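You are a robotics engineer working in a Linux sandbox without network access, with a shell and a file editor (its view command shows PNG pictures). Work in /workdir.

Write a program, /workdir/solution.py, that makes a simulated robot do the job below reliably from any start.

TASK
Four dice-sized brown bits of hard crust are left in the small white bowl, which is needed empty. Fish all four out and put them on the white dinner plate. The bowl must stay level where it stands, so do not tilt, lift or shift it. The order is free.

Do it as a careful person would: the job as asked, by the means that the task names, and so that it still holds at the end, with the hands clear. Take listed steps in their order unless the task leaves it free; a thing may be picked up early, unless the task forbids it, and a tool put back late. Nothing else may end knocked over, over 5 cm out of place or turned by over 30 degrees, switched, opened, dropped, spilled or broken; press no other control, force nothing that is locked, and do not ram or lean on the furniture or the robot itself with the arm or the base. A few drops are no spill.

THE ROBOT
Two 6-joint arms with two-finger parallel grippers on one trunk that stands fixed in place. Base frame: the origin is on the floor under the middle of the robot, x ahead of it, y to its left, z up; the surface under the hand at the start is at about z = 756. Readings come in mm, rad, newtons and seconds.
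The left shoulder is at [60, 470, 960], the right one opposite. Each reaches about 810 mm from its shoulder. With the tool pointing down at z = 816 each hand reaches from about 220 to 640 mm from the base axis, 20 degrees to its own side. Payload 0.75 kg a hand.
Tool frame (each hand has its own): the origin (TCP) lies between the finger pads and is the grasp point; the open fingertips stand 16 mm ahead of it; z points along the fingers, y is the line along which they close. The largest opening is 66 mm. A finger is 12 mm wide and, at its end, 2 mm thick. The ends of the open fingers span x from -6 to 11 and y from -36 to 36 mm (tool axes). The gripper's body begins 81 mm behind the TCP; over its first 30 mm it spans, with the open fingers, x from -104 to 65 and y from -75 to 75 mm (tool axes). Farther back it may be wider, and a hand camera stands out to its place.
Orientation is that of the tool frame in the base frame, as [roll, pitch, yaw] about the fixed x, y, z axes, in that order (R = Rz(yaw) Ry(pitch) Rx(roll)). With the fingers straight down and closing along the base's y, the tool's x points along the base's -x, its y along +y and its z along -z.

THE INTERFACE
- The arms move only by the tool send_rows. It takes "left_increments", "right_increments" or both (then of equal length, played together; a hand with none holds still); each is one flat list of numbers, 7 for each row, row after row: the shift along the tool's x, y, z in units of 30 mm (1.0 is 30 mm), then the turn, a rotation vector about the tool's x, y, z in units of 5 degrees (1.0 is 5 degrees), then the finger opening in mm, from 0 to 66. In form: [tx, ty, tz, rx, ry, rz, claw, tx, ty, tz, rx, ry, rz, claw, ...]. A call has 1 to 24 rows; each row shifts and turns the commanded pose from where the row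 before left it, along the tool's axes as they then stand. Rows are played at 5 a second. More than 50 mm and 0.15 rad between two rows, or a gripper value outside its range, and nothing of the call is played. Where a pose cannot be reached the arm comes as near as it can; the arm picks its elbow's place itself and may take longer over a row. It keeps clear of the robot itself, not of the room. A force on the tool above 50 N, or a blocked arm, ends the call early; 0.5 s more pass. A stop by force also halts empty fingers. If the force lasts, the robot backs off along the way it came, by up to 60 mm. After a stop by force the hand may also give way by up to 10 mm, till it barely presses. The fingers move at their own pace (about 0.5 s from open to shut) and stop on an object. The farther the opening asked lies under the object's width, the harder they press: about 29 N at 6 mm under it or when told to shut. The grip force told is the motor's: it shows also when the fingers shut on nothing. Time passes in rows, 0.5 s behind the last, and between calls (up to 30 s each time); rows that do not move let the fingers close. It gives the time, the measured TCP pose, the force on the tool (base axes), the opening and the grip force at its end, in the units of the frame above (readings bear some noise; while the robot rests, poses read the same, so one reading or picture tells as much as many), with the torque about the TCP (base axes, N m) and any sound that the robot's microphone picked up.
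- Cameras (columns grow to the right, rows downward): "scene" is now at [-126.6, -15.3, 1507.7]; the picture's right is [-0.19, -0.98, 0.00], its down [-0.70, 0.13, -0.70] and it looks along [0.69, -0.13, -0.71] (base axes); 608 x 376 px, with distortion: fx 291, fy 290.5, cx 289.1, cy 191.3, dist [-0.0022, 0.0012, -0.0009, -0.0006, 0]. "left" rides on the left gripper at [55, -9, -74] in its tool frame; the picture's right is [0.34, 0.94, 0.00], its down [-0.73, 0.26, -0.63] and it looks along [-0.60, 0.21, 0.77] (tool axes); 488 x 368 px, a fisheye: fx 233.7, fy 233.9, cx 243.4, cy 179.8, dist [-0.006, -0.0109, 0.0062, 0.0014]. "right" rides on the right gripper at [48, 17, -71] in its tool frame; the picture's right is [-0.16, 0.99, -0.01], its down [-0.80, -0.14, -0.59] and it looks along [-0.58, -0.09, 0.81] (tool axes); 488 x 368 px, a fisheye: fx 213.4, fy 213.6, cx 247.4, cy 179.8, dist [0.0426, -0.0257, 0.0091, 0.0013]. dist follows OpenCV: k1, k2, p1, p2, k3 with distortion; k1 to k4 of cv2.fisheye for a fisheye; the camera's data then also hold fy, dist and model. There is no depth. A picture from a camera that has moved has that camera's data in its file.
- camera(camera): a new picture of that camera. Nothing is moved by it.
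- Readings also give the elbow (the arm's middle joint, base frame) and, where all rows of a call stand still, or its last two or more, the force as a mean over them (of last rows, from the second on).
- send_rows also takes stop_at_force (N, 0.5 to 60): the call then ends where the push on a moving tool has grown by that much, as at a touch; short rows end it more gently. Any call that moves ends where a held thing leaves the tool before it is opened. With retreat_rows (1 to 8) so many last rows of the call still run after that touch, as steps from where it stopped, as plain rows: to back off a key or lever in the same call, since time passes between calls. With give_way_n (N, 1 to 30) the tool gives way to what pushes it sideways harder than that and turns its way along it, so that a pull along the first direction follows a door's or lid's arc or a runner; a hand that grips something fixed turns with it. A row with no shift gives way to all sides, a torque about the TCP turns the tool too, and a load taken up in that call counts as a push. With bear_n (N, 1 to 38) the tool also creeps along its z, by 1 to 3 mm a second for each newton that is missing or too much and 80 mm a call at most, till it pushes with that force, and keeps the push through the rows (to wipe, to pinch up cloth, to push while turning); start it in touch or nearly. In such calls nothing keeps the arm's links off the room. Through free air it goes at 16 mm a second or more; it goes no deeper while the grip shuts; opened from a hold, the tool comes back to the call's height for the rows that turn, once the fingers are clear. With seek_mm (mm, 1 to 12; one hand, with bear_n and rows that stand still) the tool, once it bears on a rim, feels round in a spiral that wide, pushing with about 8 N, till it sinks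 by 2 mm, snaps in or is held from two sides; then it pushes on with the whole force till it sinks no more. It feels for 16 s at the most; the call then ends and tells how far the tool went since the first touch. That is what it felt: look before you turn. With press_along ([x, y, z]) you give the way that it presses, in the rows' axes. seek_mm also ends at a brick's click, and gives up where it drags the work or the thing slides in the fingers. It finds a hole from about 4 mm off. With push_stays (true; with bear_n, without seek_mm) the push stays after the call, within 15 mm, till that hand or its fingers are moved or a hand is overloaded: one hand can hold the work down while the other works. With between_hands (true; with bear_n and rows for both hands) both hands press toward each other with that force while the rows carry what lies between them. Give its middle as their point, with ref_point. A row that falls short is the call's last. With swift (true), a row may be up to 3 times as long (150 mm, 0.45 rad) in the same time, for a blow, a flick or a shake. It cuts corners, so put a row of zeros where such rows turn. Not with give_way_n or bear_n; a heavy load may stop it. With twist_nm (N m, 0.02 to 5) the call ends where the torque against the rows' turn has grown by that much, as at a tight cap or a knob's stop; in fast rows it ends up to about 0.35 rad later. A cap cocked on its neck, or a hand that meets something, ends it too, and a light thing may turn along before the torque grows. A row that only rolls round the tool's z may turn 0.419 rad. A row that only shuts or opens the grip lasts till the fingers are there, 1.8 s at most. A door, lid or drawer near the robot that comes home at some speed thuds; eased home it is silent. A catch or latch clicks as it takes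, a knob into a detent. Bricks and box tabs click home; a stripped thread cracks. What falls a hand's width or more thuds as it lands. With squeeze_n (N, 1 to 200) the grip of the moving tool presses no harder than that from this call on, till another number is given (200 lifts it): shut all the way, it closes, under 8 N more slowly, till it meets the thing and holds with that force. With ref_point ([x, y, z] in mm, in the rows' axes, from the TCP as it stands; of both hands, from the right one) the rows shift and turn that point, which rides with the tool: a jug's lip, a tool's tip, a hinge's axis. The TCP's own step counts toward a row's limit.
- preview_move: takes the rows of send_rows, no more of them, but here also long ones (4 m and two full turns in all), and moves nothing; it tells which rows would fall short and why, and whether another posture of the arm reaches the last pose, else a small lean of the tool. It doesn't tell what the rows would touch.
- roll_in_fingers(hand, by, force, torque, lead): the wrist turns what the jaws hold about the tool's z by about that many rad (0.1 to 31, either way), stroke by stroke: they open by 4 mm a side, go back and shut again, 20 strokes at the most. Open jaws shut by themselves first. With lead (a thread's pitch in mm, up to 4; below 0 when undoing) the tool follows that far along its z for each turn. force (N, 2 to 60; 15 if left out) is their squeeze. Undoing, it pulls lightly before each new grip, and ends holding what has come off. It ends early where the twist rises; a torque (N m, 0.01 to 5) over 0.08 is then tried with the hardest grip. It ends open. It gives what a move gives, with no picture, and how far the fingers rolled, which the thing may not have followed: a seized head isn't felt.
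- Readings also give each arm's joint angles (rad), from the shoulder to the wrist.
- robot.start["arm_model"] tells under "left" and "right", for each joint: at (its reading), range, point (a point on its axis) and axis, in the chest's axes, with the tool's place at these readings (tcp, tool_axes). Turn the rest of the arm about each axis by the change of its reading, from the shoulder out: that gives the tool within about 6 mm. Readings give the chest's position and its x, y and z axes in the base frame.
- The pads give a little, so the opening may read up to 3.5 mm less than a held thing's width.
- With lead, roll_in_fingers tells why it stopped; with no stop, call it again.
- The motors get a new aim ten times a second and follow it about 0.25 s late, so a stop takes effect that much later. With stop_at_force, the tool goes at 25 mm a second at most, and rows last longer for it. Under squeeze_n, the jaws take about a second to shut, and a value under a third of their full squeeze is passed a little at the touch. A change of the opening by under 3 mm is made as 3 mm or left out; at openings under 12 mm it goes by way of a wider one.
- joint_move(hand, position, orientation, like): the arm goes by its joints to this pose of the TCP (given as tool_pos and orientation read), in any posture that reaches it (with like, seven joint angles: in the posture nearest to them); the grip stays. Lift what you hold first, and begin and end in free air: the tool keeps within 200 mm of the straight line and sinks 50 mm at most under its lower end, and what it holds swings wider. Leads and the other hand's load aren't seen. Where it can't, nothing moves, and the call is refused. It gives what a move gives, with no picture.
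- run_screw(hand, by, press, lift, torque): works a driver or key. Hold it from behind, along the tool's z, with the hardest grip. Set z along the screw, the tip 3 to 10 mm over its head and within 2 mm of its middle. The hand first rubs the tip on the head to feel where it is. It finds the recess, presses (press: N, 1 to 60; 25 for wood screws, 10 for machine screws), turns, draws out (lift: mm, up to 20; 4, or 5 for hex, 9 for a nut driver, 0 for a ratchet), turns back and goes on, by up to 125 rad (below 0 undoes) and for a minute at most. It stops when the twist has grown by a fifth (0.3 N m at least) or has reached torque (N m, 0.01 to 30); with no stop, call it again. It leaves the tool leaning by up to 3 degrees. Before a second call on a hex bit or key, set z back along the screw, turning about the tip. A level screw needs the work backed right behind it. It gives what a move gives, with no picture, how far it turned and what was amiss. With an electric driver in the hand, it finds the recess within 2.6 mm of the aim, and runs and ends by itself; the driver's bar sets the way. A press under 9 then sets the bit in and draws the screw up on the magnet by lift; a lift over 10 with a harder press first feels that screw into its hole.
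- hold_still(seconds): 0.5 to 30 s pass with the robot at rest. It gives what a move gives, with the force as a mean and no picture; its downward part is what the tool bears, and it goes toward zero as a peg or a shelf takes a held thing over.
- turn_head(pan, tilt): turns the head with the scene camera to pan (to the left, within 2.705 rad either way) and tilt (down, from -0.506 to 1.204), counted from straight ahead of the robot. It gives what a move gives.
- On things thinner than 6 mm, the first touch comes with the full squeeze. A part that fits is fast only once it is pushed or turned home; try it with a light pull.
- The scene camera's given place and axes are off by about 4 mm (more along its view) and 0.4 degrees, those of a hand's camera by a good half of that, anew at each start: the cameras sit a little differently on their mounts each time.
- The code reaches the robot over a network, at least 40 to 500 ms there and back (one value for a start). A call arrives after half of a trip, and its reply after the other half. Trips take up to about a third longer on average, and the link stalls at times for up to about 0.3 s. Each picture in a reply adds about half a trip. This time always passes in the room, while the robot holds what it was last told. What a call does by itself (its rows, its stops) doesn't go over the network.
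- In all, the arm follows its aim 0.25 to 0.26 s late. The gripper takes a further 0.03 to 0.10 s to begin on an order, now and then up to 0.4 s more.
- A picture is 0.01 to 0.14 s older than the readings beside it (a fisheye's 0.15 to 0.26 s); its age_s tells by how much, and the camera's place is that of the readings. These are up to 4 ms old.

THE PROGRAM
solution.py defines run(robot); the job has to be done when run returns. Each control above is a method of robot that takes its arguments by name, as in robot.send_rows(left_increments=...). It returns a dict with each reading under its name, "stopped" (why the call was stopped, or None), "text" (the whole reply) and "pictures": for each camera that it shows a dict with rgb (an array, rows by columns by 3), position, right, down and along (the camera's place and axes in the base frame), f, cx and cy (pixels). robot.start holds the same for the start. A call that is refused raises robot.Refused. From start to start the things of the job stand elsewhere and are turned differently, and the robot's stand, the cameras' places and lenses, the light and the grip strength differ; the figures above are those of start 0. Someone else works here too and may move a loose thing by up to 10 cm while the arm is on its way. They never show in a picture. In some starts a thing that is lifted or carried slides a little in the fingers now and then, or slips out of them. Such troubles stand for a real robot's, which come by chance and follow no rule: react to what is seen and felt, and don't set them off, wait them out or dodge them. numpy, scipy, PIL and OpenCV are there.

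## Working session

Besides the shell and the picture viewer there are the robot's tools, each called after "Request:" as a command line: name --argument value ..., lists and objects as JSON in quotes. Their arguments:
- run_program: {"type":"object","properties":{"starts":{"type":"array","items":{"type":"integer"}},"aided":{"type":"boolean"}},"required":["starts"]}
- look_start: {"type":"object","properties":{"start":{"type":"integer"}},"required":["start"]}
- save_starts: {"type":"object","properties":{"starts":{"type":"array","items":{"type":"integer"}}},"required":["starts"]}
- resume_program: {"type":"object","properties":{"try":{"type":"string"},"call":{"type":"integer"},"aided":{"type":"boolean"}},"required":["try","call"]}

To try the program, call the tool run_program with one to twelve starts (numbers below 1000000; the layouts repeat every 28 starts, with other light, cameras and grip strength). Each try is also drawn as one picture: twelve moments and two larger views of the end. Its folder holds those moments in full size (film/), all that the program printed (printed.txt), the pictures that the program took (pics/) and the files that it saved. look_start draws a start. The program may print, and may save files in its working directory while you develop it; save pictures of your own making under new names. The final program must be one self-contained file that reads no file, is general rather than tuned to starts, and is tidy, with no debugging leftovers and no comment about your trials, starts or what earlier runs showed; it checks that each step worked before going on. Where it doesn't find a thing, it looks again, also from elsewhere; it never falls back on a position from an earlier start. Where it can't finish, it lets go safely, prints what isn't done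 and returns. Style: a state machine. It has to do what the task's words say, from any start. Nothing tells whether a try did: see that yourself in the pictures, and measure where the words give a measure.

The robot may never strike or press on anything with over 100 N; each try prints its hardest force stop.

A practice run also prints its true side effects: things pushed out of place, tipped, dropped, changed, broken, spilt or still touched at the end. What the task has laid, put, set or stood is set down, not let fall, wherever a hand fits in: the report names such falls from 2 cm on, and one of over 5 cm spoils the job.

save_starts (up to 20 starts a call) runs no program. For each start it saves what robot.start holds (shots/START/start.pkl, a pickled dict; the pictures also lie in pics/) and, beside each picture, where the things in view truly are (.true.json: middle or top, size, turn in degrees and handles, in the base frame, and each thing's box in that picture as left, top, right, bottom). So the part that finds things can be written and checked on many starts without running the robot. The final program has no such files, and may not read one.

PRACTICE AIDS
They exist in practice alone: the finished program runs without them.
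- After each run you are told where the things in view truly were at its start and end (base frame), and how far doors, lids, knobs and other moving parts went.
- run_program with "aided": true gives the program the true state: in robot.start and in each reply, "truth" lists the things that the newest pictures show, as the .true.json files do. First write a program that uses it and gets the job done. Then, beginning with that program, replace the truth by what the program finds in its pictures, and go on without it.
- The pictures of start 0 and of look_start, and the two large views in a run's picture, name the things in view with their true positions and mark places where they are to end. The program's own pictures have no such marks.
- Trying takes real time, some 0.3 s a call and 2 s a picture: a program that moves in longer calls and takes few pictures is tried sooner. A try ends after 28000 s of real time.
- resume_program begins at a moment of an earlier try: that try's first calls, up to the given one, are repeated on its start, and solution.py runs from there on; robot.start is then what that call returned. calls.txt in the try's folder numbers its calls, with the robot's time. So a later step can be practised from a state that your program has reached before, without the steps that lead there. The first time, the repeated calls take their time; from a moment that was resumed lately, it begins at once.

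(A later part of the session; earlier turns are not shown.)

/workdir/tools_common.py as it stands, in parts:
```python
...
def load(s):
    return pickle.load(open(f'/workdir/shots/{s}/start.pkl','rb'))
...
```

Request:
run_program --starts '[1,2]' --aided true

```text
start 1: the program ran to its end; ended at 36 s after 32 calls; force stops 0; side effects: none; picture: runs/006_start1/film.png
truly, at the start (base frame, mm): dinner plate middle [542.0, 774.0, 770.0], turned -150.0 degrees; crumb of crust middle [403.0, 622.0, 766.0], turned 53.0 degrees; crumb of crust middle [405.0, 571.0, 766.0], turned -85.0 degrees; crumb of crust middle [368.0, 587.0, 766.0], turned 103.0 degrees; small bowl middle [404.0, 589.0, 787.0], turned 145.0 degrees; blank coaster middle [364.0, 770.0, 761.0], turned 145.0 degrees
truly, at the end (base frame, mm): crumb of crust middle [443.0, 589.0, 766.0], turned 86.0 degrees; dinner plate middle [542.0, 774.0, 770.0], turned -150.0 degrees; crumb of crust middle [403.0, 622.0, 766.0], turned 53.0 degrees; crumb of crust middle [406.0, 571.0, 766.0], turned -85.0 degrees; crumb of crust middle [368.0, 587.0, 766.0], turned 103.0 degrees; small bowl middle [404.0, 589.0, 787.0], turned 145.0 degrees; blank coaster middle [364.0, 770.0, 761.0], turned 145.0 degrees; badge press lever middle [693.0, 653.0, 875.0], turned to -0.0 degrees (shut 0.0, open 21.0); badge blank middle [679.0, 538.0, 763.0], turned -14.0 degrees; crumpled paper middle [174.0, 777.0, 781.0], turned -176.0 degrees; badge press middle [725.0, 683.0, 828.0], turned -47.0 degrees; desk top drawer middle [376.0, 816.0, 587.0], slid to 46.2 (shut 0.0, open 447.0); badge blank middle [774.0, 555.0, 763.0], turned -23.0 degrees; nail polish cap middle [778.0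, 486.0, 815.0], turned -47.0 degrees; heat press start button middle [657.0, 886.0, 775.0], slid to -0.0 (shut 0.0, open 2.0); nail polish bottle middle [778.0, 486.0, 781.0], turned -47.0 degrees
truly, parts that move: badge press lever turns from 0 (shut) to 21 (open) degrees: -0 at the start, -0 to -0 on the way, -0 at the end; desk top drawer slides from 0 (shut) to 447 (open) mm: 46.2 at the start, 46.2 to 46.2 on the way, 46.2 at the end; heat press start button slides from 0 (shut) to 2 (open) mm: -0 at the start, -0 to -0 on the way, -0 at the end
Dish(xy=array([397.9, 580.2]), radius=np.float64(66.62850385990595), rim=820, wall=0.8, quality=np.float64(1.0)) Dish(xy=array([533.3, 762. ]), radius=np.float64(92.89494260971426), rim=784, wall=0, quality=np.float64(0.9833333333333333))
park 5.0 [ 290. -350. 1040.] err [-2.1 -0.9 -0.6] F [11.5  7.8  4.2] fr [[-10, 4], [-12, 37], [-5, 17], [4, 6], [-6, 12], [-7, 3]]
over 9.1 [ 390.7  551.  1010. ] err [-0.4  0.9 -0.3] F [-13.4  -4.3  -5.2] fr [[-5, 6], [-7, 43], [-12, 18], [-3, 6], [-4, 11], [-5, 5]]
 10.9 [390.7 551.  940. ] err [-1.  -0.7 -0.6] F [2.  1.4 7. ] fr [[-4, 5], [-8, 43], [-9, 16], [-3, 6], [-5, 11], [-4, 5]]
Dish(xy=array([406.5, 607.8]), radius=np.float64(66.34279161039152), rim=820, wall=0.8, quality=np.float64(0.8333333333333334))
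 12.6 [399.4 578.6 895. ] err [-0.2  0.2 -0.5] F [ 2.2 -0.1  6.4] fr [[-4, 5], [-8, 43], [-9, 16], [-3, 6], [-5, 11], [-4, 5]]
 14.1 [399.4 578.6 850. ] err [1.7 0.  0.9] F [3.  0.1 6.7] fr [[-4, 5], [-8, 43], [-11, 17], [0, 5], [-4, 11], [-5, 5]]
Dish(xy=array([404.7, 594.6]), radius=np.float64(66.01841230245827), rim=820, wall=0.8, quality=np.float64(0.6166666666666667))
 15.5 [402.3 584.9 850. ] err [-0.2 -0.2  0.3] F [-13.2  -5.6  -0.5] fr [[-4, 5], [-7, 43], [-12, 16], [0, 6], [-1, 9], [-4, 5]]
 17.6 [414.7 596.6 802. ] err [-0.9  0.2  0. ] F [-12.4  -5.3   3.9] fr [[-4, 5], [-6, 43], [-12, 15], [-1, 5], [1, 11], [-4, 5]]
 19.2 [414.7 596.6 782. ] err [1.5 0.7 0. ] F [3.5 1.6 6.2] fr [[-4, 5], [-5, 43], [-14, 16], [0, 5], [2, 11], [-4, 5]]
 22.1 [414.7 596.6 774. ] err [ 0.8 -0.1  0.2] F [3.8 1.2 6.4] fr [[-4, 5], [-6, 43], [-14, 16], [1, 6], [0, 10], [-7, 7]]
  touch 10.2 [-0.1  0.  -0.1] [4.  1.  6.4]
  touch 8.2 [-0.3  0.   0.6] [4.  1.7 6. ]
  touch 6.2 [-1.2 -0.5 -0. ] [3.2 1.4 6.2]
  touch 4.2 [-1.3 -0.4  0.4] [3.8 1.4 6.6]
  touch 2.2 [-1.3 -0.4  0.1] [3.9 1.6 6.2]
  touch 0.2 [-1.1 -0.4  0.4] [4.  1.8 6.2]
  touch -1.8 [-0.8 -0.3  2. ] [ 2.5  0.9 10.6]
  touch -3.8 [-0.7 -0.2  3.9] [ 0.5  0.4 13.5]
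TOUCH read-true 0.09735570371697122
lift 34.3 [414.8 596.3 777. ] err [-1.9 -1.  -0.9] F [ -3.   -0.2 -10. ] fr [[-4, 5], [-5, 44], [-13, 16], [1, 6], [2, 10], [-7, 7]]
lift 36.1 [412.9 595.3 842. ] err [-0.6 -0.4 -2.3] F [-1.1 -1.8 -9.9] fr [[-4, 5], [-5, 45], [-12, 17], [1, 6], [-1, 11], [-7, 7]]
[[404.0, 589.0, 787.0]] [[404.0, 589.0, 787.0]]

start 2: the program ran to its end; ended at 49 s after 35 calls; force stops 0; side effects: none; picture: runs/006_start2/film.png
truly, at the start (base frame, mm): crumb of crust middle [323.0, -163.0, 771.0], turned -130.0 degrees; dinner plate middle [482.0, -306.0, 775.0], turned 41.0 degrees; crumb of crust middle [341.0, -118.0, 771.0], turned -13.0 degrees; crumb of crust middle [288.0, -136.0, 770.0], turned -80.0 degrees; crumb of crust middle [315.0, -94.0, 771.0], turned 114.0 degrees; small bowl middle [320.0, -124.0, 791.0], turned 70.0 degrees; nail polish cap middle [205.0, -525.0, 819.0], turned -137.0 degrees; gel polish cap middle [235.0, -572.0, 819.0], turned -137.0 degrees; nail polish bottle middle [205.0, -525.0, 786.0], turned -137.0 degrees; top coat cap middle [188.0, -584.0, 819.0], turned -136.0 degrees; badge blank middle [234.0, -456.0, 767.0], turned -81.0 degrees; gel polish bottle middle [235.0, -572.0, 786.0], turned -137.0 degrees; top coat bottle middle [188.0, -584.0, 786.0], turned -136.0 degrees; badge press lever middle [373.0, -442.0, 880.0], turned to -0.0 degrees (shut 0.0, open 21.0); badge blank middle [316.0, -528.0, 767.0], turned -153.0 degrees; press-on nail stand middle [260.0, -644.0, 776.0], turned -140.0 degrees
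truly, at the end (base frame, mm): crumb of crust middle [322.0, -163.0, 771.0], turned -130.0 degrees; dinner plate middle [482.0, -306.0, 775.0], turned 41.0 degrees; crumb of crust middle [325.0, -144.0, 771.0], turned -10.0 degrees; crumb of crust middle [288.0, -136.0, 770.0], turned -81.0 degrees; crumb of crust middle [314.0, -95.0, 771.0], turned 113.0 degrees; small bowl middle [319.0, -124.0, 791.0], turned 70.0 degrees; blank coaster middle [467.0, -59.0, 766.0], turned 37.0 degrees; eraser middle [547.0, -27.0, 768.0], turned -73.0 degrees; crumpled paper middle [539.0, 72.0, 785.0], turned 69.0 degrees; badge press lever middle [373.0, -442.0, 880.0], turned to -0.0 degrees (shut 0.0, open 21.0); record player record player speed dial middle [577.0, 438.0, 875.0], turned to 0.0 degrees (shut 0.0, open 120.0); badge blank middle [234.0, -456.0, 767.0], turned -81.0 degrees; desk top drawer middle [568.0, -159.0, 591.0], slid to 0.0 (shut 0.0, open 447.0); whiteboard eraser middle [643.0, 47.0, 778.0], turned -147.0 degrees; badge press middle [402.0, -473.0, 833.0], turned -137.0 degrees; glue stick cap middle [707.0, -111.0, 839.0], turned -137.0 degrees
truly, parts that move: badge press lever turns from 0 (shut) to 21 (open) degrees: -0 at the start, -0 to -0 on the way, -0 at the end; label maker z key slides from 0 (shut) to 2 (open) mm: -0 at the start, -0 to -0 on the way, -0 at the end; record player record player speed dial turns from 0 (shut) to 120 (open) degrees: 0 at the start, 0 to 0 on the way, 0 at the end; music keyboard high b key slides from 0 (shut) to 6 (open) mm: -0 at the start, -0 to -0 on the way, -0 at the end; record player platter turns from 0 (shut) to 360 (open) degrees: 0 at the start, 0 to 0 on the way, 0 at the end; record player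 tone arm turns from 0 (shut) to 40 (open) degrees: 0 at the start, 0 to 0 on the way, 0 at the end; music keyboard high a key slides from 0 (shut) to 6 (open) mm: -0 at the start, -0 to -0 on the way, -0 at the end; desk top drawer slides from 0 (shut) to 447 (open) mm: 0 at the start, 0 to 0 on the way, 0 at the end
85.7, -315.1]), radius=np.float64(96.37087612984983), rim=784, wall=0, quality=np.float64(1.0))
 3.2 [ 228.6  470.3 1030. ] err [-0.7  0.  -2.7] F [-7.2 -2.2 -9.1] fr [[-7, 5], [-6, 43], [-9, 19], [0, 6], [-6, 12], [-2, 5]]
park 5.2 [ 290.  350. 1040.] err [ 0.7  0.9 -0.2] F [-9.   5.5 -6.4] fr [[-7, 5], [-7, 43], [-8, 20], [-2, 4], [-7, 11], [-2, 5]]
raise 7.7 [ 187.8 -470.  1020. ] err [-1.1 -0.1 -1.1] F [-8.2 -0.5 -8.9] fr [[0, 7], [-10, 43], [-10, 18], [-5, 5], [-4, 12], [1, 5]]
over 12.1 [ 294.8 -117.8 1010. ] err [ 0.2 -1.7 -4.3] F [ -8.5 -13.8  -5.5] fr [[0, 7], [-6, 43], [-9, 19], [-6, 6], [-2, 12], [-1, 5]]
 14.9 [ 294.8 -117.8  940. ] err [ 1.4 -1.5 -3.2] F [1.7 0.9 6.1] fr [[-2, 7], [-3, 43], [-8, 18], [-6, 6], [-2, 11], [-2, 5]]
Dish(xy=array([ 313.6, -117.7]), radius=np.float64(65.34446057231408), rim=820, wall=0.8, quality=np.float64(1.0))
 16.9 [ 286.5 -104.8  895. ] err [ 0.5 -0.1 -2.2] F [1.8 1.6 6.2] fr [[-2, 7], [-1, 43], [-8, 18], [-7, 6], [-3, 11], [-2, 5]]
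 18.9 [ 286.5 -104.8  850. ] err [ 0.2 -1.3 -1. ] F [1.4 1.3 5.7] fr [[-2, 7], [-1, 43], [-7, 18], [-8, 6], [-3, 11], [-2, 5]]
Dish(xy=array([ 314.4, -120.2]), radius=np.float64(63.825361643522534), rim=820, wall=0.8, quality=np.float64(0.825))
 20.9 [ 305.4 -115.9  850. ] err [ 0.8 -1.2 -0.7] F [ -8.  -10.3   0.7] fr [[-2, 6], [0, 43], [-7, 17], [-9, 6], [-1, 10], [0, 6]]
 23.4 [ 312.4 -122.2  807. ] err [ 0.5 -0.1 -0. ] F [0.8 2.6 5.7] fr [[-2, 6], [0, 43], [-8, 18], [-10, 6], [0, 11], [1, 7]]
 25.7 [ 312.4 -122.2  787. ] err [ 1.4 -0.9 -0.1] F [1.2 2.9 5.6] fr [[-2, 6], [0, 43], [-9, 18], [-11, 6], [0, 11], [2, 8]]
 30.1 [ 312.4 -122.2  779. ] err [2.2 1.5 0.8] F [ -7.  -10.4   4.5] fr [[-3, 6], [1, 43], [-10, 16], [-12, 6], [0, 11], [1, 7]]
  touch 10.8 [0.1 0.2 0. ] [ -7.3 -10.9   4.7]
  touch 8.8 [-0.   0.5  0.7] [-6.3 -9.8  4.8]
  touch 6.8 [0.6 1.1 1.4] [-4.9 -7.5  5. ]
  touch 4.8 [0.7 1.1 0.9] [-5.3 -8.2  5. ]
  touch 2.8 [0.7 1.  0.2] [-5.5 -8.   4.8]
  touch 0.8 [0.5 1.5 1. ] [-4.2 -7.3  5.3]
  touch -1.2 [0.5 1.3 0.4] [-4.8 -8.1  5. ]
  touch -3.2 [1.2 2.9 2.2] [-2.7 -3.8  6.4]
  touch -5.2 [1.4 3.2 4.2] [-4.6 -6.5  9.4]
TOUCH read-true -1.0069829879467989
lift 46.4 [ 316.  -117.5  782. ] err [-1.4  0.  -2.2] F [ -0.4  -1.  -10.4] fr [[-3, 6], [1, 49], [-11, 16], [-12, 6], [2, 10], [1, 7]]
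lift 48.5 [ 314.6 -117.5  847. ] err [-0.3  1.   0.7] F [ 0.1 -0.6 -9.5] fr [[-3, 6], [1, 49], [-11, 15], [-12, 6], [2, 10], [1, 7]]
[[319.0, -124.0, 791.0]] [[320.0, -124.0, 791.0]]
```

```bash
cd /workdir && ls && cat src/a_head.py src/a_const.py src/b_vision.py
```

```text
cam.py
exp2.py
exp3.py
exp4.py
explib.py
kin.py
pics
runs
shots
solution.py
src
start0
t_rival.py
t_scene.py
tools_common.py
"""Fish four bits of crust out of a small bowl and set them down on a dinner plate.

The scene camera finds the two dishes; the hand camera then measures the bowl and
guides the fingertips to each bit. Lengths are in mm and angles in rad throughout.
"""
from dataclasses import dataclass, replace

import cv2
import numpy as np
from scipy import ndimage
from scipy.optimize import least_squares
from scipy.spatial import cKDTree
from scipy.spatial.transform import Rotation

JOINTS = [0, 1, 3, 4, 5, 6]
JITTER = np.array([2.0, 3.0, 5.0, 2.5, 3.5, 3.0]) / 1000
TIP = np.array([3.0, 0.0, 16.0])
WIDE_OPEN = 66.0
DARK = 65

def unit(angle):
    return np.stack([np.cos(angle), np.sin(angle)], -1)


def at_height(xy, z):
    xy = np.asarray(xy, float)
    return np.concatenate([xy, np.broadcast_to(z, xy.shape[:-1])[..., None]], -1)


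def grid(centre, half, step):
    axis = np.arange(-half, half + step / 2, step)
    return np.stack(np.meshgrid(axis, axis), -1) + centre


class View:
    """One picture with its camera model."""

    def __init__(self, picture):
        self.rgb = np.asarray(picture["rgb"], np.float32)
        self.position = np.array(picture["position"], float)
        axes = np.array([picture["right"], picture["down"], picture["along"]], float).T
        self.axes = Rotation.from_matrix(axes).as_matrix()
        self.focal = np.array([picture["f"], picture.get("fy", picture["f"])], float)
        self.middle = np.array([picture["cx"], picture["cy"]], float)
        self.dist = np.array(picture.get("dist", np.zeros(5)), float)
        self.fisheye = picture.get("model") == "fisheye"
        log = np.log(cv2.GaussianBlur(self.rgb, (0, 0), 0.7) + 8)
        self.pale = log[..., 2] - (log[..., 0] + log[..., 1]) / 2
        self.light = self.rgb.max(2)
        self.hidden = np.zeros(self.light.shape, np.float32)

    def project(self, points):
        x, y, z = np.moveaxis((points - self.position) @ self.axes, -1, 0)
        k = self.dist
        if self.fisheye:
            off = np.hypot(x, y) + 1e-9
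            angle = np.arctan2(off, z)
            scale = angle * np.polyval([k[3], k[2], k[1], k[0], 1], angle ** 2) / off
            flat = [x * scale, y * scale]
        else:
            z = np.maximum(z, np.hypot(x, y) / 3 + 1e-9)
            x, y = x / z, y / z
            r2 = x * x + y * y
            scale = np.polyval([k[4], k[1], k[0], 1], r2)
            flat = [x * scale + 2 * k[2] * x * y + k[3] * (r2 + 2 * x * x),
                    y * scale + 2 * k[3] * x * y + k[2] * (r2 + 2 * y * y)]
        return np.stack(flat, -1) * self.focal + self.middle

    def pixel_size(self, point):
        return np.linalg.norm(point - self.position, axis=-1) / self.focal[0]


def sample(image, pixels, outside=None):
    mode = {"mode": "nearest"} if outside is None else {"mode": "constant", "cval": outside}
    return ndimage.map_coordinates(image, [pixels[..., 1], pixels[..., 0]], order=1, **mode)


@dataclass
class Dish:
    xy: np.ndarray
    radius: float
    rim: float
    wall: float
    quality: float = 0.0


def outline(view, dish, xy, radius, count):
    """Directions and heights of the dish's outline: its rim, or its foot where the wall shows."""
    out = unit(np.linspace(0, 2 * np.pi, count, endpoint=False))
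    beyond = (view.position[:2] - xy) @ out.T - radius
    drop = dish.wall * radius
    foot = beyond * drop > 0.03 * radius * (view.position[2] - dish.rim)
    return out, np.where(foot, 0.97, 1.0), np.where(foot, dish.rim - drop, dish.rim)


def outline_score(view, dish, centres, radius, gap):
    out, scale, z = outline(view, dish, centres, radius, 32)
    values, seen = [], True
    for step in (-gap, gap):
        pixels = view.project(at_height(centres[:, None] + out * (radius * scale + step)[..., None], z))
        values.append(sample(view.pale, pixels))
        seen = seen & (sample(view.hidden, pixels, 1.0) < 0.5)
        if step < 0:
            bright = sample(view.light, pixels) > DARK
    inner = np.median(values[0], axis=1, keepdims=True)
    edge = values[0] - values[1] - 0.5 * np.abs(values[0] - inner)
    return (np.clip(edge / 0.12, -0.3, 1) * (seen & bright)).sum(1) / np.maximum(seen.sum(1), 20)


def rim_edges(view, dish, reach):
    out, scale, z = outline(view, dish, dish.xy, dish.radius, 120)
    pixel = view.pixel_size(at_height(dish.xy, dish.rim))
    steps = np.arange(-reach - 3 * pixel, reach + 3 * pixel, pixel / 4)
    radii = dish.radius * scale[:, None] + steps
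    pixels = view.project(at_height(dish.xy + out[:, None] * radii[..., None], z[:, None]))
    fall = -ndimage.gaussian_filter1d(sample(view.pale, pixels), 4, axis=1, order=1, mode="nearest") * 16
    best = np.argmax(fall, axis=1)
    rows = np.arange(len(out))
    seen = ndimage.maximum_filter1d(sample(view.hidden, pixels, 1.0), 17, axis=1)[rows, best] < 0.5
    good = seen & (fall[rows, best] > 0.06)
    return (dish.xy + out * radii[rows, best][:, None])[good], scale[good], seen.sum(), pixel


def fit_dish(view, dish):
    for reach in (10, 4):
        points, scale, seen, pixel = rim_edges(view, dish, reach)
        if len(points) < 20:
            return replace(dish, quality=0.0)
        fit = least_squares(lambda v: np.linalg.norm(points - v[:2], axis=1) - v[2] * scale,
                            [*dish.xy, dish.radius], loss="cauchy", f_scale=pixel)
        on_edge = np.sum(np.abs(fit.fun) < 1.0 + pixel)
        dish = replace(dish, xy=fit.x[:2], radius=fit.x[2], quality=on_edge / max(seen, 72))
    return dish


def find_dishes(view, dish, centres, spread):
    """Fits of this kind of dish round the given centres, the best first."""
    pixels = view.project(at_height(centres, dish.rim))
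    centres = centres[sample(view.hidden, pixels, 2.0) < 1.5]
    if not len(centres):
        return []
    radii = dish.radius * np.linspace(1 - spread, 1 + spread, 3)
    scores = np.array([outline_score(view, dish, centres, radius, 8.0) for radius in radii])
    score, size = scores.max(0), scores.argmax(0)
    found = []
    for _ in range(5):
        best = np.argmax(score)
        if score[best] < 0.3:
            break
        fit = fit_dish(view, replace(dish, xy=centres[best], radius=radii[size[best]]))
        fit.score = score[best]
        if abs(fit.radius / dish.radius - 1) < 2 * spread:
            found.append(fit)
        score[np.linalg.norm(centres - centres[best], axis=1) < dish.radius] = 0
    return sorted(found, key=lambda d: -d.quality)
```

```bash
cd /workdir && cat src/c_arm.py && cat exp4.py && cat tools_common.py && cat t_scene.py
```

```text
class Interrupted(Exception):
    """A move ended early or could not be made."""


def turn(vector):
    return Rotation.from_rotvec(vector).as_matrix()


def turn_vector(matrix):
    return Rotation.from_matrix(matrix).as_rotvec()


def pointing_down(heading, lean=(0.0, 0.0)):
    """Tool axes with the hand camera looking along heading and the wrist leant toward lean."""
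    return turn([-lean[1], lean[0], 0]) @ turn([0, 0, heading]) @ np.diag([-1.0, 1.0, -1.0])


@dataclass
class Pose:
    """Where the middle of the fingertips is, and the tool's axes."""
    tip: np.ndarray
    axes: np.ndarray

    def place(self, points):
        return self.tip + points @ self.axes.T

    def at(self, z):
        return Pose(at_height(self.tip[:2], z), self.axes)

    def toward(self, other, part):
        return Pose(self.tip + part * (other.tip - self.tip),
                    self.axes @ turn(part * turn_vector(self.axes.T @ other.axes)))


class Kinematics:
    def __init__(self, start, side):
        model = start["arm_model"][side]
        chest, chest_axes = np.array(start["chest position"]), np.array(start["chest axes"])
        self.zero = np.array(model["at"])[JOINTS]
        self.limits = np.array(model["range"])[JOINTS]
        self.points = np.array(model["point"])[JOINTS] @ chest_axes + chest
        self.directions = np.array(model["axis"])[JOINTS] @ chest_axes
        self.directions /= np.linalg.norm(self.directions, axis=1, keepdims=True)
        self.axes = Rotation.from_matrix((np.array(model["tool_axes"]) @ chest_axes).T).as_matrix()
        self.tip = np.array(model["tcp"]) @ chest_axes + chest + self.axes @ TIP

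    def chain(self, joints):
        rotation, shift, points, directions = np.eye(3), np.zeros(3), [], []
        steps = turn(self.directions * (joints - self.zero)[:, None])
        for point, direction, step in zip(self.points, self.directions, steps):
            points.append(rotation @ point + shift)
            directions.append(rotation @ direction)
            shift = shift + rotation @ (point - step @ point)
            rotation = rotation @ step
        return Pose(rotation @ self.tip + shift, rotation @ self.axes), np.array(points), np.array(directions)

    def solve(self, goal, joints):
        """Joint angles for a pose, near the given ones; None where it is out of reach."""
        for _ in range(40):
            pose, points, directions = self.chain(joints)
            error = np.r_[goal.tip - pose.tip, turn_vector(goal.axes @ pose.axes.T)]
            jacobian = np.c_[np.cross(directions, pose.tip - points), directions].T
            change = np.linalg.lstsq(jacobian, error, rcond=None)[0]
            size = np.abs(change).max()
            if size < 1e-5:
                return joints
            joints = np.clip(joints + change * min(1, 0.4 / size), *self.limits.T)
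        return None


class Arm:
    """Moves one hand along straight lines and makes up for the friction in its joints.

    A joint that turns forward rests at aim + lag, one that turns back at aim + lag + play.
    Both figures are refined from the readings by a small Kalman filter for each joint.
    """

    def __init__(self, robot, side):
        self.robot, self.side = robot, side
        self.model = Kinematics(robot.start, side)
        self.shoulder = self.model.points[1][:2]
        self.read(robot.start)
        self.aim = self.joints.copy()
        self.unsure = np.zeros(6, bool)
        self.claw = WIDE_OPEN
        self.friction = np.array([[-3.3, 6.6], [-6, 43], [-13, 17], [-3, 6], [-3, 12], [-2.5, 5]]) / 1000
        spread = np.array([[3, 2], [6, 8], [7, 5], [3, 2], [4, 3], [3, 2]]) / 1000
        self.doubt = np.array([np.diag(row ** 2) for row in spread])

    def read(self, reply):
        self.reply = reply
        axes = Rotation.from_euler("xyz", reply[f"{self.side}_orientation"]).as_matrix()
        self.pose = Pose(np.array(reply[f"{self.side}_tool_pos"]) + axes @ TIP, axes)
        joints = np.array(reply[f"{self.side}_joint angles"])[JOINTS]
        exact = self.model.solve(self.pose, joints)
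        self.joints = joints if exact is None else exact
        self.opening = reply[f"{self.side}_opening"]
        self.force = np.array(reply.get(f"{self.side}_mean force", reply[f"{self.side}_force"]))

    def lag_weights(self, joints, direction):
        wrist = self.model.chain(joints)[1][4]
        load = np.ones(6)
        load[1] = 0.15 + 0.85 * np.linalg.norm(wrist[:2] - self.shoulder) / 520
        return np.c_[np.ones(6), load * (1 - direction) / 2]

    def lag(self, joints, direction):
        return (self.lag_weights(joints, direction) * self.friction).sum(1)

    def learn(self, direction):
        weights = self.lag_weights(self.joints, direction)
        surprise = self.joints - self.aim - self.lag(self.joints, direction)
        for i in np.flatnonzero(direction):
            if self.unsure[i]:
                self.aim[i] += surprise[i]
                self.unsure[i] = False
                continue
            self.doubt[i] += np.diag([0.4 * JITTER[i], 0.2 * JITTER[i]]) ** 2
            link = self.doubt[i] @ weights[i]
            variance = weights[i] @ link + JITTER[i] ** 2
            limit = 3 * np.sqrt(variance)
            self.friction[i] += link / variance * np.clip(surprise[i], -limit, limit)
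            self.doubt[i] -= np.outer(link, link) / variance

    def play(self, aims, rest=0, **options):
        rows, last = [], self.model.chain(self.aim)[0]
        for aim in aims:
            first, goal = last, self.model.chain(aim)[0]
            angle = np.linalg.norm(turn_vector(first.axes.T @ goal.axes))
            parts = int(max(np.linalg.norm(goal.tip - first.tip) / 45, angle / 0.145)) + 1
            for part in range(1, parts + 1):
                pose = first.toward(goal, part / parts)
                shift = last.axes.T @ (pose.place(-TIP) - last.place(-TIP))
                rows.append([*shift / 30, *np.degrees(turn_vector(last.axes.T @ pose.axes)) / 5, self.claw])
                last = pose
        rows += [[0] * 6 + [self.claw]] * rest
        for first in range(0, len(rows), 24):
            numbers = [float(value) for row in rows[first:first + 24] for value in row]
            reply = self.robot.send_rows(**{f"{self.side}_increments": numbers}, **options)
            self.read(reply)
            trouble = reply["stopped"] or next((key for key in reply if "out of reach" in key), None)
            if trouble:
                self.aim, self.unsure[:] = self.joints.copy(), True
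                raise Interrupted(trouble)
        if len(aims):
            self.aim = aims[-1].copy()

    def follow(self, path, rest=0, free=True):
        """Runs through a list of joint angles; free says that nothing will be touched."""
        direction, turned_at, lag, aims = np.zeros(6), self.joints, self.joints - self.aim, []
        for joints in path:
            moves = np.abs(joints - turned_at) > 0.4 * JITTER
            direction = np.where(moves, np.sign(joints - turned_at), direction)
            turned_at = np.where(moves, joints, turned_at)
            lag = np.where(direction != 0, self.lag(joints, direction), lag)
            aims.append(joints - lag)
        self.play(aims, rest)
        if free:
            self.learn(direction)

    def move(self, goal, speed=120.0, rest=0, free=True):
        start, joints, path = self.pose, self.joints, []
        angle = np.linalg.norm(turn_vector(start.axes.T @ goal.axes))
        seconds = max(np.linalg.norm(goal.tip - start.tip) / speed, angle / 0.45)
        count = int(seconds * 5) + 1
        for part in (1 - np.cos(np.pi * np.arange(1, count + 1) / count)) / 2:
            joints = self.model.solve(start.toward(goal, part), joints)
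            if joints is None:
                raise Interrupted("out of reach")
            path.append(joints)
        self.follow(path, rest, free)

    def grip(self, opening, rest=1, **options):
        self.claw = float(opening)
        self.play([], rest, **options)

import pickle
np.set_printoptions(suppress=True,linewidth=200,precision=1)
def run(robot):
    LOG=[]
    T=robot.start['truth']
    v=View(robot.start['pictures']['scene'])
    G=grid([0,0],1200,7).reshape(-1,2); d=np.minimum(np.hypot(G[:,0]-60,G[:,1]-470),np.hypot(G[:,0]-60,G[:,1]+470)); G=G[(d<780)&(G[:,0]>200)]
    bowl=find_dishes(v,Dish(None,69,820,.8),G,.07)[0]
    plate=find_dishes(v,Dish(None,93,784,0),G[np.linalg.norm(G-bowl.xy,axis=1)>140],.07)[0]
    print(bowl,plate)
    arms=sorted([Arm(robot,s) for s in ('left','right')],key=lambda a:np.linalg.norm(a.shoulder-plate.xy))
    a,o=arms
    def mv(arm,goal,tag='',**k):
        arm.move(goal,**k)
        print(tag,arm.reply['clock'],goal.tip,'err',arm.pose.tip-goal.tip,'F',arm.force,'fr',(arm.friction*1000).round(0).astype(int).tolist())
    def pic(tag,c=None):
        r=robot.camera(camera=c or a.side); LOG.append(dict(tag=tag,h=a.side,pic=r['pictures'][c or a.side],truth=r.get('truth'),r=a.reply)); return View(r['pictures'][c or a.side])
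    try:
        LOG.append(dict(tag='start',h=a.side,pic=robot.start['pictures']['scene'],truth=T,r=robot.start,bowl=vars(bowl),plate=vars(plate)))
        sg=np.sign(o.shoulder[1])
        if o.pose.tip[2]<940: mv(o,Pose(at_height(o.pose.tip[:2]+[40,0],1030),pointing_down(0)))
        mv(o,Pose(np.array([290,sg*350,1040]),pointing_down(-sg*.4)),'park')
        pic('parked','scene')
        if a.pose.tip[2]<1010: mv(a,Pose(at_height(a.pose.tip[:2],1020),pointing_down(0)),'raise')
        u=bowl.xy-a.shoulder; rad=np.arctan2(u[1],u[0]); w=plate.xy-bowl.xy; way=np.arctan2(w[1],w[0])
        head=way+.4; R=pointing_down(head)
        mv(a,Pose(at_height(bowl.xy-30*unit(head),1010),R),'over',rest=2); v=pic('z1010')
        pic('over','scene')
        mv(a,Pose(at_height(bowl.xy-30*unit(head),940),R),rest=2); v=pic('z940')
        bowl=find_dishes(v,bowl,grid(bowl.xy,40,5).reshape(-1,2),.07)[0]; print(bowl)
        mv(a,Pose(at_height(bowl.xy-30*unit(head),895),R),rest=2); v=pic('z895')
        mv(a,Pose(at_height(bowl.xy-30*unit(head),850),R),rest=2); v=pic('z850')
        bowl=find_dishes(v,bowl,grid(bowl.xy,40,5).reshape(-1,2),.07)[0]; print(bowl)
        a.claw=34
        mv(a,Pose(at_height(bowl.xy-10*unit(head),850),R),rest=3); v=pic('z850c34')
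        C=np.array([t['centre'] for t in LOG[-1]['truth'] if 'crumb' in t['name']]); floor=C[0,2]-4
        g=grid(bowl.xy,10,2).reshape(-1,2); spot=g[np.argmax(np.linalg.norm(g[:,None]-C[:,:2],axis=2).min(1))]
        a.claw=24
        mv(a,Pose(at_height(spot,floor+40),R),speed=60,rest=2); v=pic('f40')
        mv(a,Pose(at_height(spot,floor+20),R),speed=40,rest=2); v=pic('f20')
        a.grip(0,rest=2); pic('f20c0')
        z=floor+12
        mv(a,Pose(at_height(spot,z),R),speed=30,rest=3); f0=a.force[2]
        q=a.joints; P=a.pose; z=P.tip[2]
        for i in range(14):
            z-=2; qn=a.model.solve(P.at(z),q); a.play([a.aim+qn-q],rest=3); q=qn
            print('  touch',round(z-floor,1),a.pose.tip-P.at(z).tip,a.force)
            if a.pose.tip[2]-z>3.5 or a.force[2]-f0>6: break
        print('TOUCH read-true',a.pose.tip[2]-floor); pic('touch')
        mv(a,a.pose.at(floor+15),'lift',speed=30)
        mv(a,a.pose.at(floor+80),'lift',speed=60); pic('end')
        print([t['centre'] for t in LOG[-1]['truth'] if 'bowl' in t['name']],[t['centre'] for t in T if 'bowl' in t['name']])
    finally:
        pickle.dump(LOG,open('log.pkl','wb'))
import pickle, json, glob, os, numpy as np, cv2
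def load(s):
    return pickle.load(open(f'/workdir/shots/{s}/start.pkl','rb'))
def truth(s):
    out={}
    for f in glob.glob(f'/workdir/shots/{s}/pics/*.true.json'):
        for t in json.load(open(f))['things']:
            out[(t['name'],tuple(t.get('centre',t.get('top',[]))))]=t
    return list(out.values())
from tools_common import *
import time,sys
exec(open('src/a_head.py').read()+open('src/b_vision.py').read())
G=grid([0,0],1200,7).reshape(-1,2); d=np.minimum(np.hypot(G[:,0]-60,G[:,1]-470),np.hypot(G[:,0]-60,G[:,1]+470)); G=G[(d<780)&(G[:,0]>200)]
for s in range(int(sys.argv[1]),int(sys.argv[2])):
    st=load(s); T=truth(s); v=View(st['pictures']['scene']); t0=time.time(); out=[]
    for name,dish in (('small bowl',Dish(None,69,820,.8)),('dinner plate',Dish(None,91,784,0))):
        t=[t for t in T if t['name']==name]; c=np.array(t[0]['centre'][:2]) if t else np.zeros(2); r=t[0]['size'][0]/2 if t else 0
        F=find_dishes(v,dish,G,.07)
        out.append(' '.join('[d%.0f r%+.1f q%.2f s%.2f]'%(np.linalg.norm(f.xy-c),f.radius-r,f.quality,f.score) for f in F[:3]))
    print(s,'%-75s'%out[0],'|',out[1],'%.1fs'%(time.time()-t0))
```

```bash
cd /workdir && cat cam.py && ls runs/* && cat runs/006_start2/printed.txt && cat runs/006_start1/printed.txt && nproc && free -g
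```

```text
import numpy as np, cv2
class Cam:
    def __init__(s,pic):
        s.rgb=pic['rgb']; s.p=np.array(pic['position'],float)
        M=np.array([pic['right'],pic['down'],pic['along']],float).T
        u,_,vt=np.linalg.svd(M); s.R=u@vt
        s.f=np.array([pic['f'],pic.get('fy',pic['f'])]); s.c=np.array([pic['cx'],pic['cy']]); s.k=np.array(pic.get('dist',[0]*5),float); s.fish=pic.get('model')=='fisheye'
    def proj_cam(s,X):
        k=s.k
        if s.fish:
            r=np.hypot(X[...,0],X[...,1])+1e-9; t=np.arctan2(r,X[...,2]); t2=t*t
            d=t*(1+t2*(k[0]+t2*(k[1]+t2*(k[2]+t2*k[3]))))
            return X[...,:2]*(d/r)[...,None]*s.f+s.c
        x=X[...,0]/X[...,2]; y=X[...,1]/X[...,2]; r2=x*x+y*y; g=1+r2*(k[0]+r2*(k[1]+r2*k[4]))
        return np.stack([x*g+2*k[2]*x*y+k[3]*(r2+2*x*x),y*g+k[2]*(r2+2*y*y)+2*k[3]*x*y],-1)*s.f+s.c
    def proj(s,X): return s.proj_cam((np.asarray(X,float)-s.p)@s.R)
    def ray_cam(s,uv):
        m=(np.asarray(uv,float)-s.c)/s.f; k=s.k
        if s.fish:
            d=np.linalg.norm(m,axis=-1)+1e-9; t=d.copy()
            for i in range(10):
                t2=t*t; t=d/(1+t2*(k[0]+t2*(k[1]+t2*(k[2]+t2*k[3]))))
            return np.concatenate([m*(np.sin(t)/d)[...,None],np.cos(t)[...,None]],-1)
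        v=np.concatenate([m,np.ones(m.shape[:-1]+(1,))],-1)
        for i in range(5): v[...,:2]+=m-(s.proj_cam(v)-s.c)/s.f
        return v/np.linalg.norm(v,axis=-1,keepdims=True)
    def ray(s,uv): return s.ray_cam(uv)@s.R.T
    def on(s,uv,z):
        d=s.ray(uv); return s.p+d*((z-s.p[2])/d[...,2])[...,None]
def circle(c,r,z,n=90):
    a=np.linspace(0,2*np.pi,n,endpoint=False); return np.stack([c[0]+r*np.cos(a),c[1]+r*np.sin(a),np.full(n,z)],-1)
def dots(im,uv,sc,col):
    for u in np.atleast_2d(uv):
        if np.all(np.abs(u)<5000): cv2.circle(im,tuple(np.round((u+.5)*sc-.5).astype(int).tolist()),1,col,-1)
runs/003_start0:
calls.txt
film
film.png
log.pkl
pics
printed.txt
solution.py

runs/004_start0:
calls.txt
film
film.png
log.pkl
pics
printed.txt
solution.py

runs/005_start0:
calls.txt
film
film.png
log.pkl
pics
printed.txt
solution.py

runs/006_start1:
calls.txt
film
film.png
log.pkl
pics
printed.txt
solution.py

runs/006_start2:
calls.txt
film
film.png
log.pkl
pics
printed.txt
solution.py
Dish(xy=array([ 321.9, -130.7]), radius=np.float64(65.77550622746828), rim=820, wall=0.8, quality=np.float64(1.0)) Dish(xy=array([ 485.7, -315.1]), radius=np.float64(96.37087612984983), rim=784, wall=0, quality=np.float64(1.0))
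 3.2 [ 228.6  470.3 1030. ] err [-0.7  0.  -2.7] F [-7.2 -2.2 -9.1] fr [[-7, 5], [-6, 43], [-9, 19], [0, 6], [-6, 12], [-2, 5]]
park 5.2 [ 290.  350. 1040.] err [ 0.7  0.9 -0.2] F [-9.   5.5 -6.4] fr [[-7, 5], [-7, 43], [-8, 20], [-2, 4], [-7, 11], [-2, 5]]
raise 7.7 [ 187.8 -470.  1020. ] err [-1.1 -0.1 -1.1] F [-8.2 -0.5 -8.9] fr [[0, 7], [-10, 43], [-10, 18], [-5, 5], [-4, 12], [1, 5]]
over 12.1 [ 294.8 -117.8 1010. ] err [ 0.2 -1.7 -4.3] F [ -8.5 -13.8  -5.5] fr [[0, 7], [-6, 43], [-9, 19], [-6, 6], [-2, 12], [-1, 5]]
 14.9 [ 294.8 -117.8  940. ] err [ 1.4 -1.5 -3.2] F [1.7 0.9 6.1] fr [[-2, 7], [-3, 43], [-8, 18], [-6, 6], [-2, 11], [-2, 5]]
Dish(xy=array([ 313.6, -117.7]), radius=np.float64(65.34446057231408), rim=820, wall=0.8, quality=np.float64(1.0))
 16.9 [ 286.5 -104.8  895. ] err [ 0.5 -0.1 -2.2] F [1.8 1.6 6.2] fr [[-2, 7], [-1, 43], [-8, 18], [-7, 6], [-3, 11], [-2, 5]]
 18.9 [ 286.5 -104.8  850. ] err [ 0.2 -1.3 -1. ] F [1.4 1.3 5.7] fr [[-2, 7], [-1, 43], [-7, 18], [-8, 6], [-3, 11], [-2, 5]]
Dish(xy=array([ 314.4, -120.2]), radius=np.float64(63.825361643522534), rim=820, wall=0.8, quality=np.float64(0.825))
 20.9 [ 305.4 -115.9  850. ] err [ 0.8 -1.2 -0.7] F [ -8.  -10.3   0.7] fr [[-2, 6], [0, 43], [-7, 17], [-9, 6], [-1, 10], [0, 6]]
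 23.4 [ 312.4 -122.2  807. ] err [ 0.5 -0.1 -0. ] F [0.8 2.6 5.7] fr [[-2, 6], [0, 43], [-8, 18], [-10, 6], [0, 11], [1, 7]]
 25.7 [ 312.4 -122.2  787. ] err [ 1.4 -0.9 -0.1] F [1.2 2.9 5.6] fr [[-2, 6], [0, 43], [-9, 18], [-11, 6], [0, 11], [2, 8]]
 30.1 [ 312.4 -122.2  779. ] err [2.2 1.5 0.8] F [ -7.  -10.4   4.5] fr [[-3, 6], [1, 43], [-10, 16], [-12, 6], [0, 11], [1, 7]]
  touch 10.8 [0.1 0.2 0. ] [ -7.3 -10.9   4.7]
  touch 8.8 [-0.   0.5  0.7] [-6.3 -9.8  4.8]
  touch 6.8 [0.6 1.1 1.4] [-4.9 -7.5  5. ]
  touch 4.8 [0.7 1.1 0.9] [-5.3 -8.2  5. ]
  touch 2.8 [0.7 1.  0.2] [-5.5 -8.   4.8]
  touch 0.8 [0.5 1.5 1. ] [-4.2 -7.3  5.3]
  touch -1.2 [0.5 1.3 0.4] [-4.8 -8.1  5. ]
  touch -3.2 [1.2 2.9 2.2] [-2.7 -3.8  6.4]
  touch -5.2 [1.4 3.2 4.2] [-4.6 -6.5  9.4]
TOUCH read-true -1.0069829879467989
lift 46.4 [ 316.  -117.5  782. ] err [-1.4  0.  -2.2] F [ -0.4  -1.  -10.4] fr [[-3, 6], [1, 49], [-11, 16], [-12, 6], [2, 10], [1, 7]]
lift 48.5 [ 314.6 -117.5  847. ] err [-0.3  1.   0.7] F [ 0.1 -0.6 -9.5] fr [[-3, 6], [1, 49], [-11, 15], [-12, 6], [2, 10], [1, 7]]
[[319.0, -124.0, 791.0]] [[320.0, -124.0, 791.0]]
Dish(xy=array([397.9, 580.2]), radius=np.float64(66.62850385990595), rim=820, wall=0.8, quality=np.float64(1.0)) Dish(xy=array([533.3, 762. ]), radius=np.float64(92.89494260971426), rim=784, wall=0, quality=np.float64(0.9833333333333333))
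park 5.0 [ 290. -350. 1040.] err [-2.1 -0.9 -0.6] F [11.5  7.8  4.2] fr [[-10, 4], [-12, 37], [-5, 17], [4, 6], [-6, 12], [-7, 3]]
over 9.1 [ 390.7  551.  1010. ] err [-0.4  0.9 -0.3] F [-13.4  -4.3  -5.2] fr [[-5, 6], [-7, 43], [-12, 18], [-3, 6], [-4, 11], [-5, 5]]
 10.9 [390.7 551.  940. ] err [-1.  -0.7 -0.6] F [2.  1.4 7. ] fr [[-4, 5], [-8, 43], [-9, 16], [-3, 6], [-5, 11], [-4, 5]]
Dish(xy=array([406.5, 607.8]), radius=np.float64(66.34279161039152), rim=820, wall=0.8, quality=np.float64(0.8333333333333334))
 12.6 [399.4 578.6 895. ] err [-0.2  0.2 -0.5] F [ 2.2 -0.1  6.4] fr [[-4, 5], [-8, 43], [-9, 16], [-3, 6], [-5, 11], [-4, 5]]
 14.1 [399.4 578.6 850. ] err [1.7 0.  0.9] F [3.  0.1 6.7] fr [[-4, 5], [-8, 43], [-11, 17], [0, 5], [-4, 11], [-5, 5]]
Dish(xy=array([404.7, 594.6]), radius=np.float64(66.01841230245827), rim=820, wall=0.8, quality=np.float64(0.6166666666666667))
 15.5 [402.3 584.9 850. ] err [-0.2 -0.2  0.3] F [-13.2  -5.6  -0.5] fr [[-4, 5], [-7, 43], [-12, 16], [0, 6], [-1, 9], [-4, 5]]
 17.6 [414.7 596.6 802. ] err [-0.9  0.2  0. ] F [-12.4  -5.3   3.9] fr [[-4, 5], [-6, 43], [-12, 15], [-1, 5], [1, 11], [-4, 5]]
 19.2 [414.7 596.6 782. ] err [1.5 0.7 0. ] F [3.5 1.6 6.2] fr [[-4, 5], [-5, 43], [-14, 16], [0, 5], [2, 11], [-4, 5]]
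 22.1 [414.7 596.6 774. ] err [ 0.8 -0.1  0.2] F [3.8 1.2 6.4] fr [[-4, 5], [-6, 43], [-14, 16], [1, 6], [0, 10], [-7, 7]]
  touch 10.2 [-0.1  0.  -0.1] [4.  1.  6.4]
  touch 8.2 [-0.3  0.   0.6] [4.  1.7 6. ]
  touch 6.2 [-1.2 -0.5 -0. ] [3.2 1.4 6.2]
  touch 4.2 [-1.3 -0.4  0.4] [3.8 1.4 6.6]
  touch 2.2 [-1.3 -0.4  0.1] [3.9 1.6 6.2]
  touch 0.2 [-1.1 -0.4  0.4] [4.  1.8 6.2]
  touch -1.8 [-0.8 -0.3  2. ] [ 2.5  0.9 10.6]
  touch -3.8 [-0.7 -0.2  3.9] [ 0.5  0.4 13.5]
TOUCH read-true 0.09735570371697122
lift 34.3 [414.8 596.3 777. ] err [-1.9 -1.  -0.9] F [ -3.   -0.2 -10. ] fr [[-4, 5], [-5, 44], [-13, 16], [1, 6], [2, 10], [-7, 7]]
lift 36.1 [412.9 595.3 842. ] err [-0.6 -0.4 -2.3] F [-1.1 -1.8 -9.9] fr [[-4, 5], [-5, 45], [-12, 17], [1, 6], [-1, 11], [-7, 7]]
[[404.0, 589.0, 787.0]] [[404.0, 589.0, 787.0]]
2
               total        used        free      shared  buff/cache   available
Mem:               3           0           3           0           0           3
Swap:              0           0           0
```

```bash
cd /workdir && cat > sheet.py <<'EOF'
import pickle,sys,numpy as np,cv2
def sheet(ims,cols,path,labels=None):
    h=max(i.shape[0] for i in ims); w=max(i.shape[1] for i in ims)
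    rows=(len(ims)+cols-1)//cols
    S=np.zeros((rows*h,cols*w,3),np.uint8)
    for k,i in enumerate(ims):
        i=np.ascontiguousarray(np.clip(i,0,255).astype(np.uint8))
        if i.ndim==2: i=np.dstack([i]*3)
        if labels: cv2.putText(i,str(labels[k]),(4,16),0,.55,(255,0,0),2)
        S[k//cols*h:k//cols*h+i.shape[0],k%cols*w:k%cols*w+i.shape[1]]=i
    cv2.imwrite(path,S[...,::-1])
if __name__=='__main__':
    L=pickle.load(open(sys.argv[1]+'/log.pkl','rb'))
    L=[l for l in L if l['pic'].get('model')=='fisheye']
    sheet([l['pic']['rgb'] for l in L],4,'/tmp/s.png',[l['tag'] for l in L])
    for l in L: print(l['tag'],[np.round(t['centre']).astype(int).tolist()[:2] for t in l['truth'] if 'crumb' in t['name']])
EOF
python3 sheet.py runs/006_start2
```

```text
z1010 [[323, -163], [341, -118], [288, -136], [315, -94]]
z940 [[323, -163], [341, -118], [288, -136], [315, -94]]
z895 [[323, -163], [341, -118], [288, -136], [315, -94]]
z850 [[323, -163], [341, -118], [288, -136], [315, -94]]
z850c34 [[323, -163], [341, -118], [288, -136], [315, -94]]
f40 [[323, -163], [326, -144], [288, -136], [315, -94]]
f20 [[323, -163], [326, -144], [288, -136], [315, -94]]
f20c0 [[323, -163], [326, -144], [288, -136], [315, -94]]
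touch [[323, -162], [326, -143], [289, -135], [316, -93]]
end [[322, -163], [325, -144], [288, -136], [314, -95]]
```

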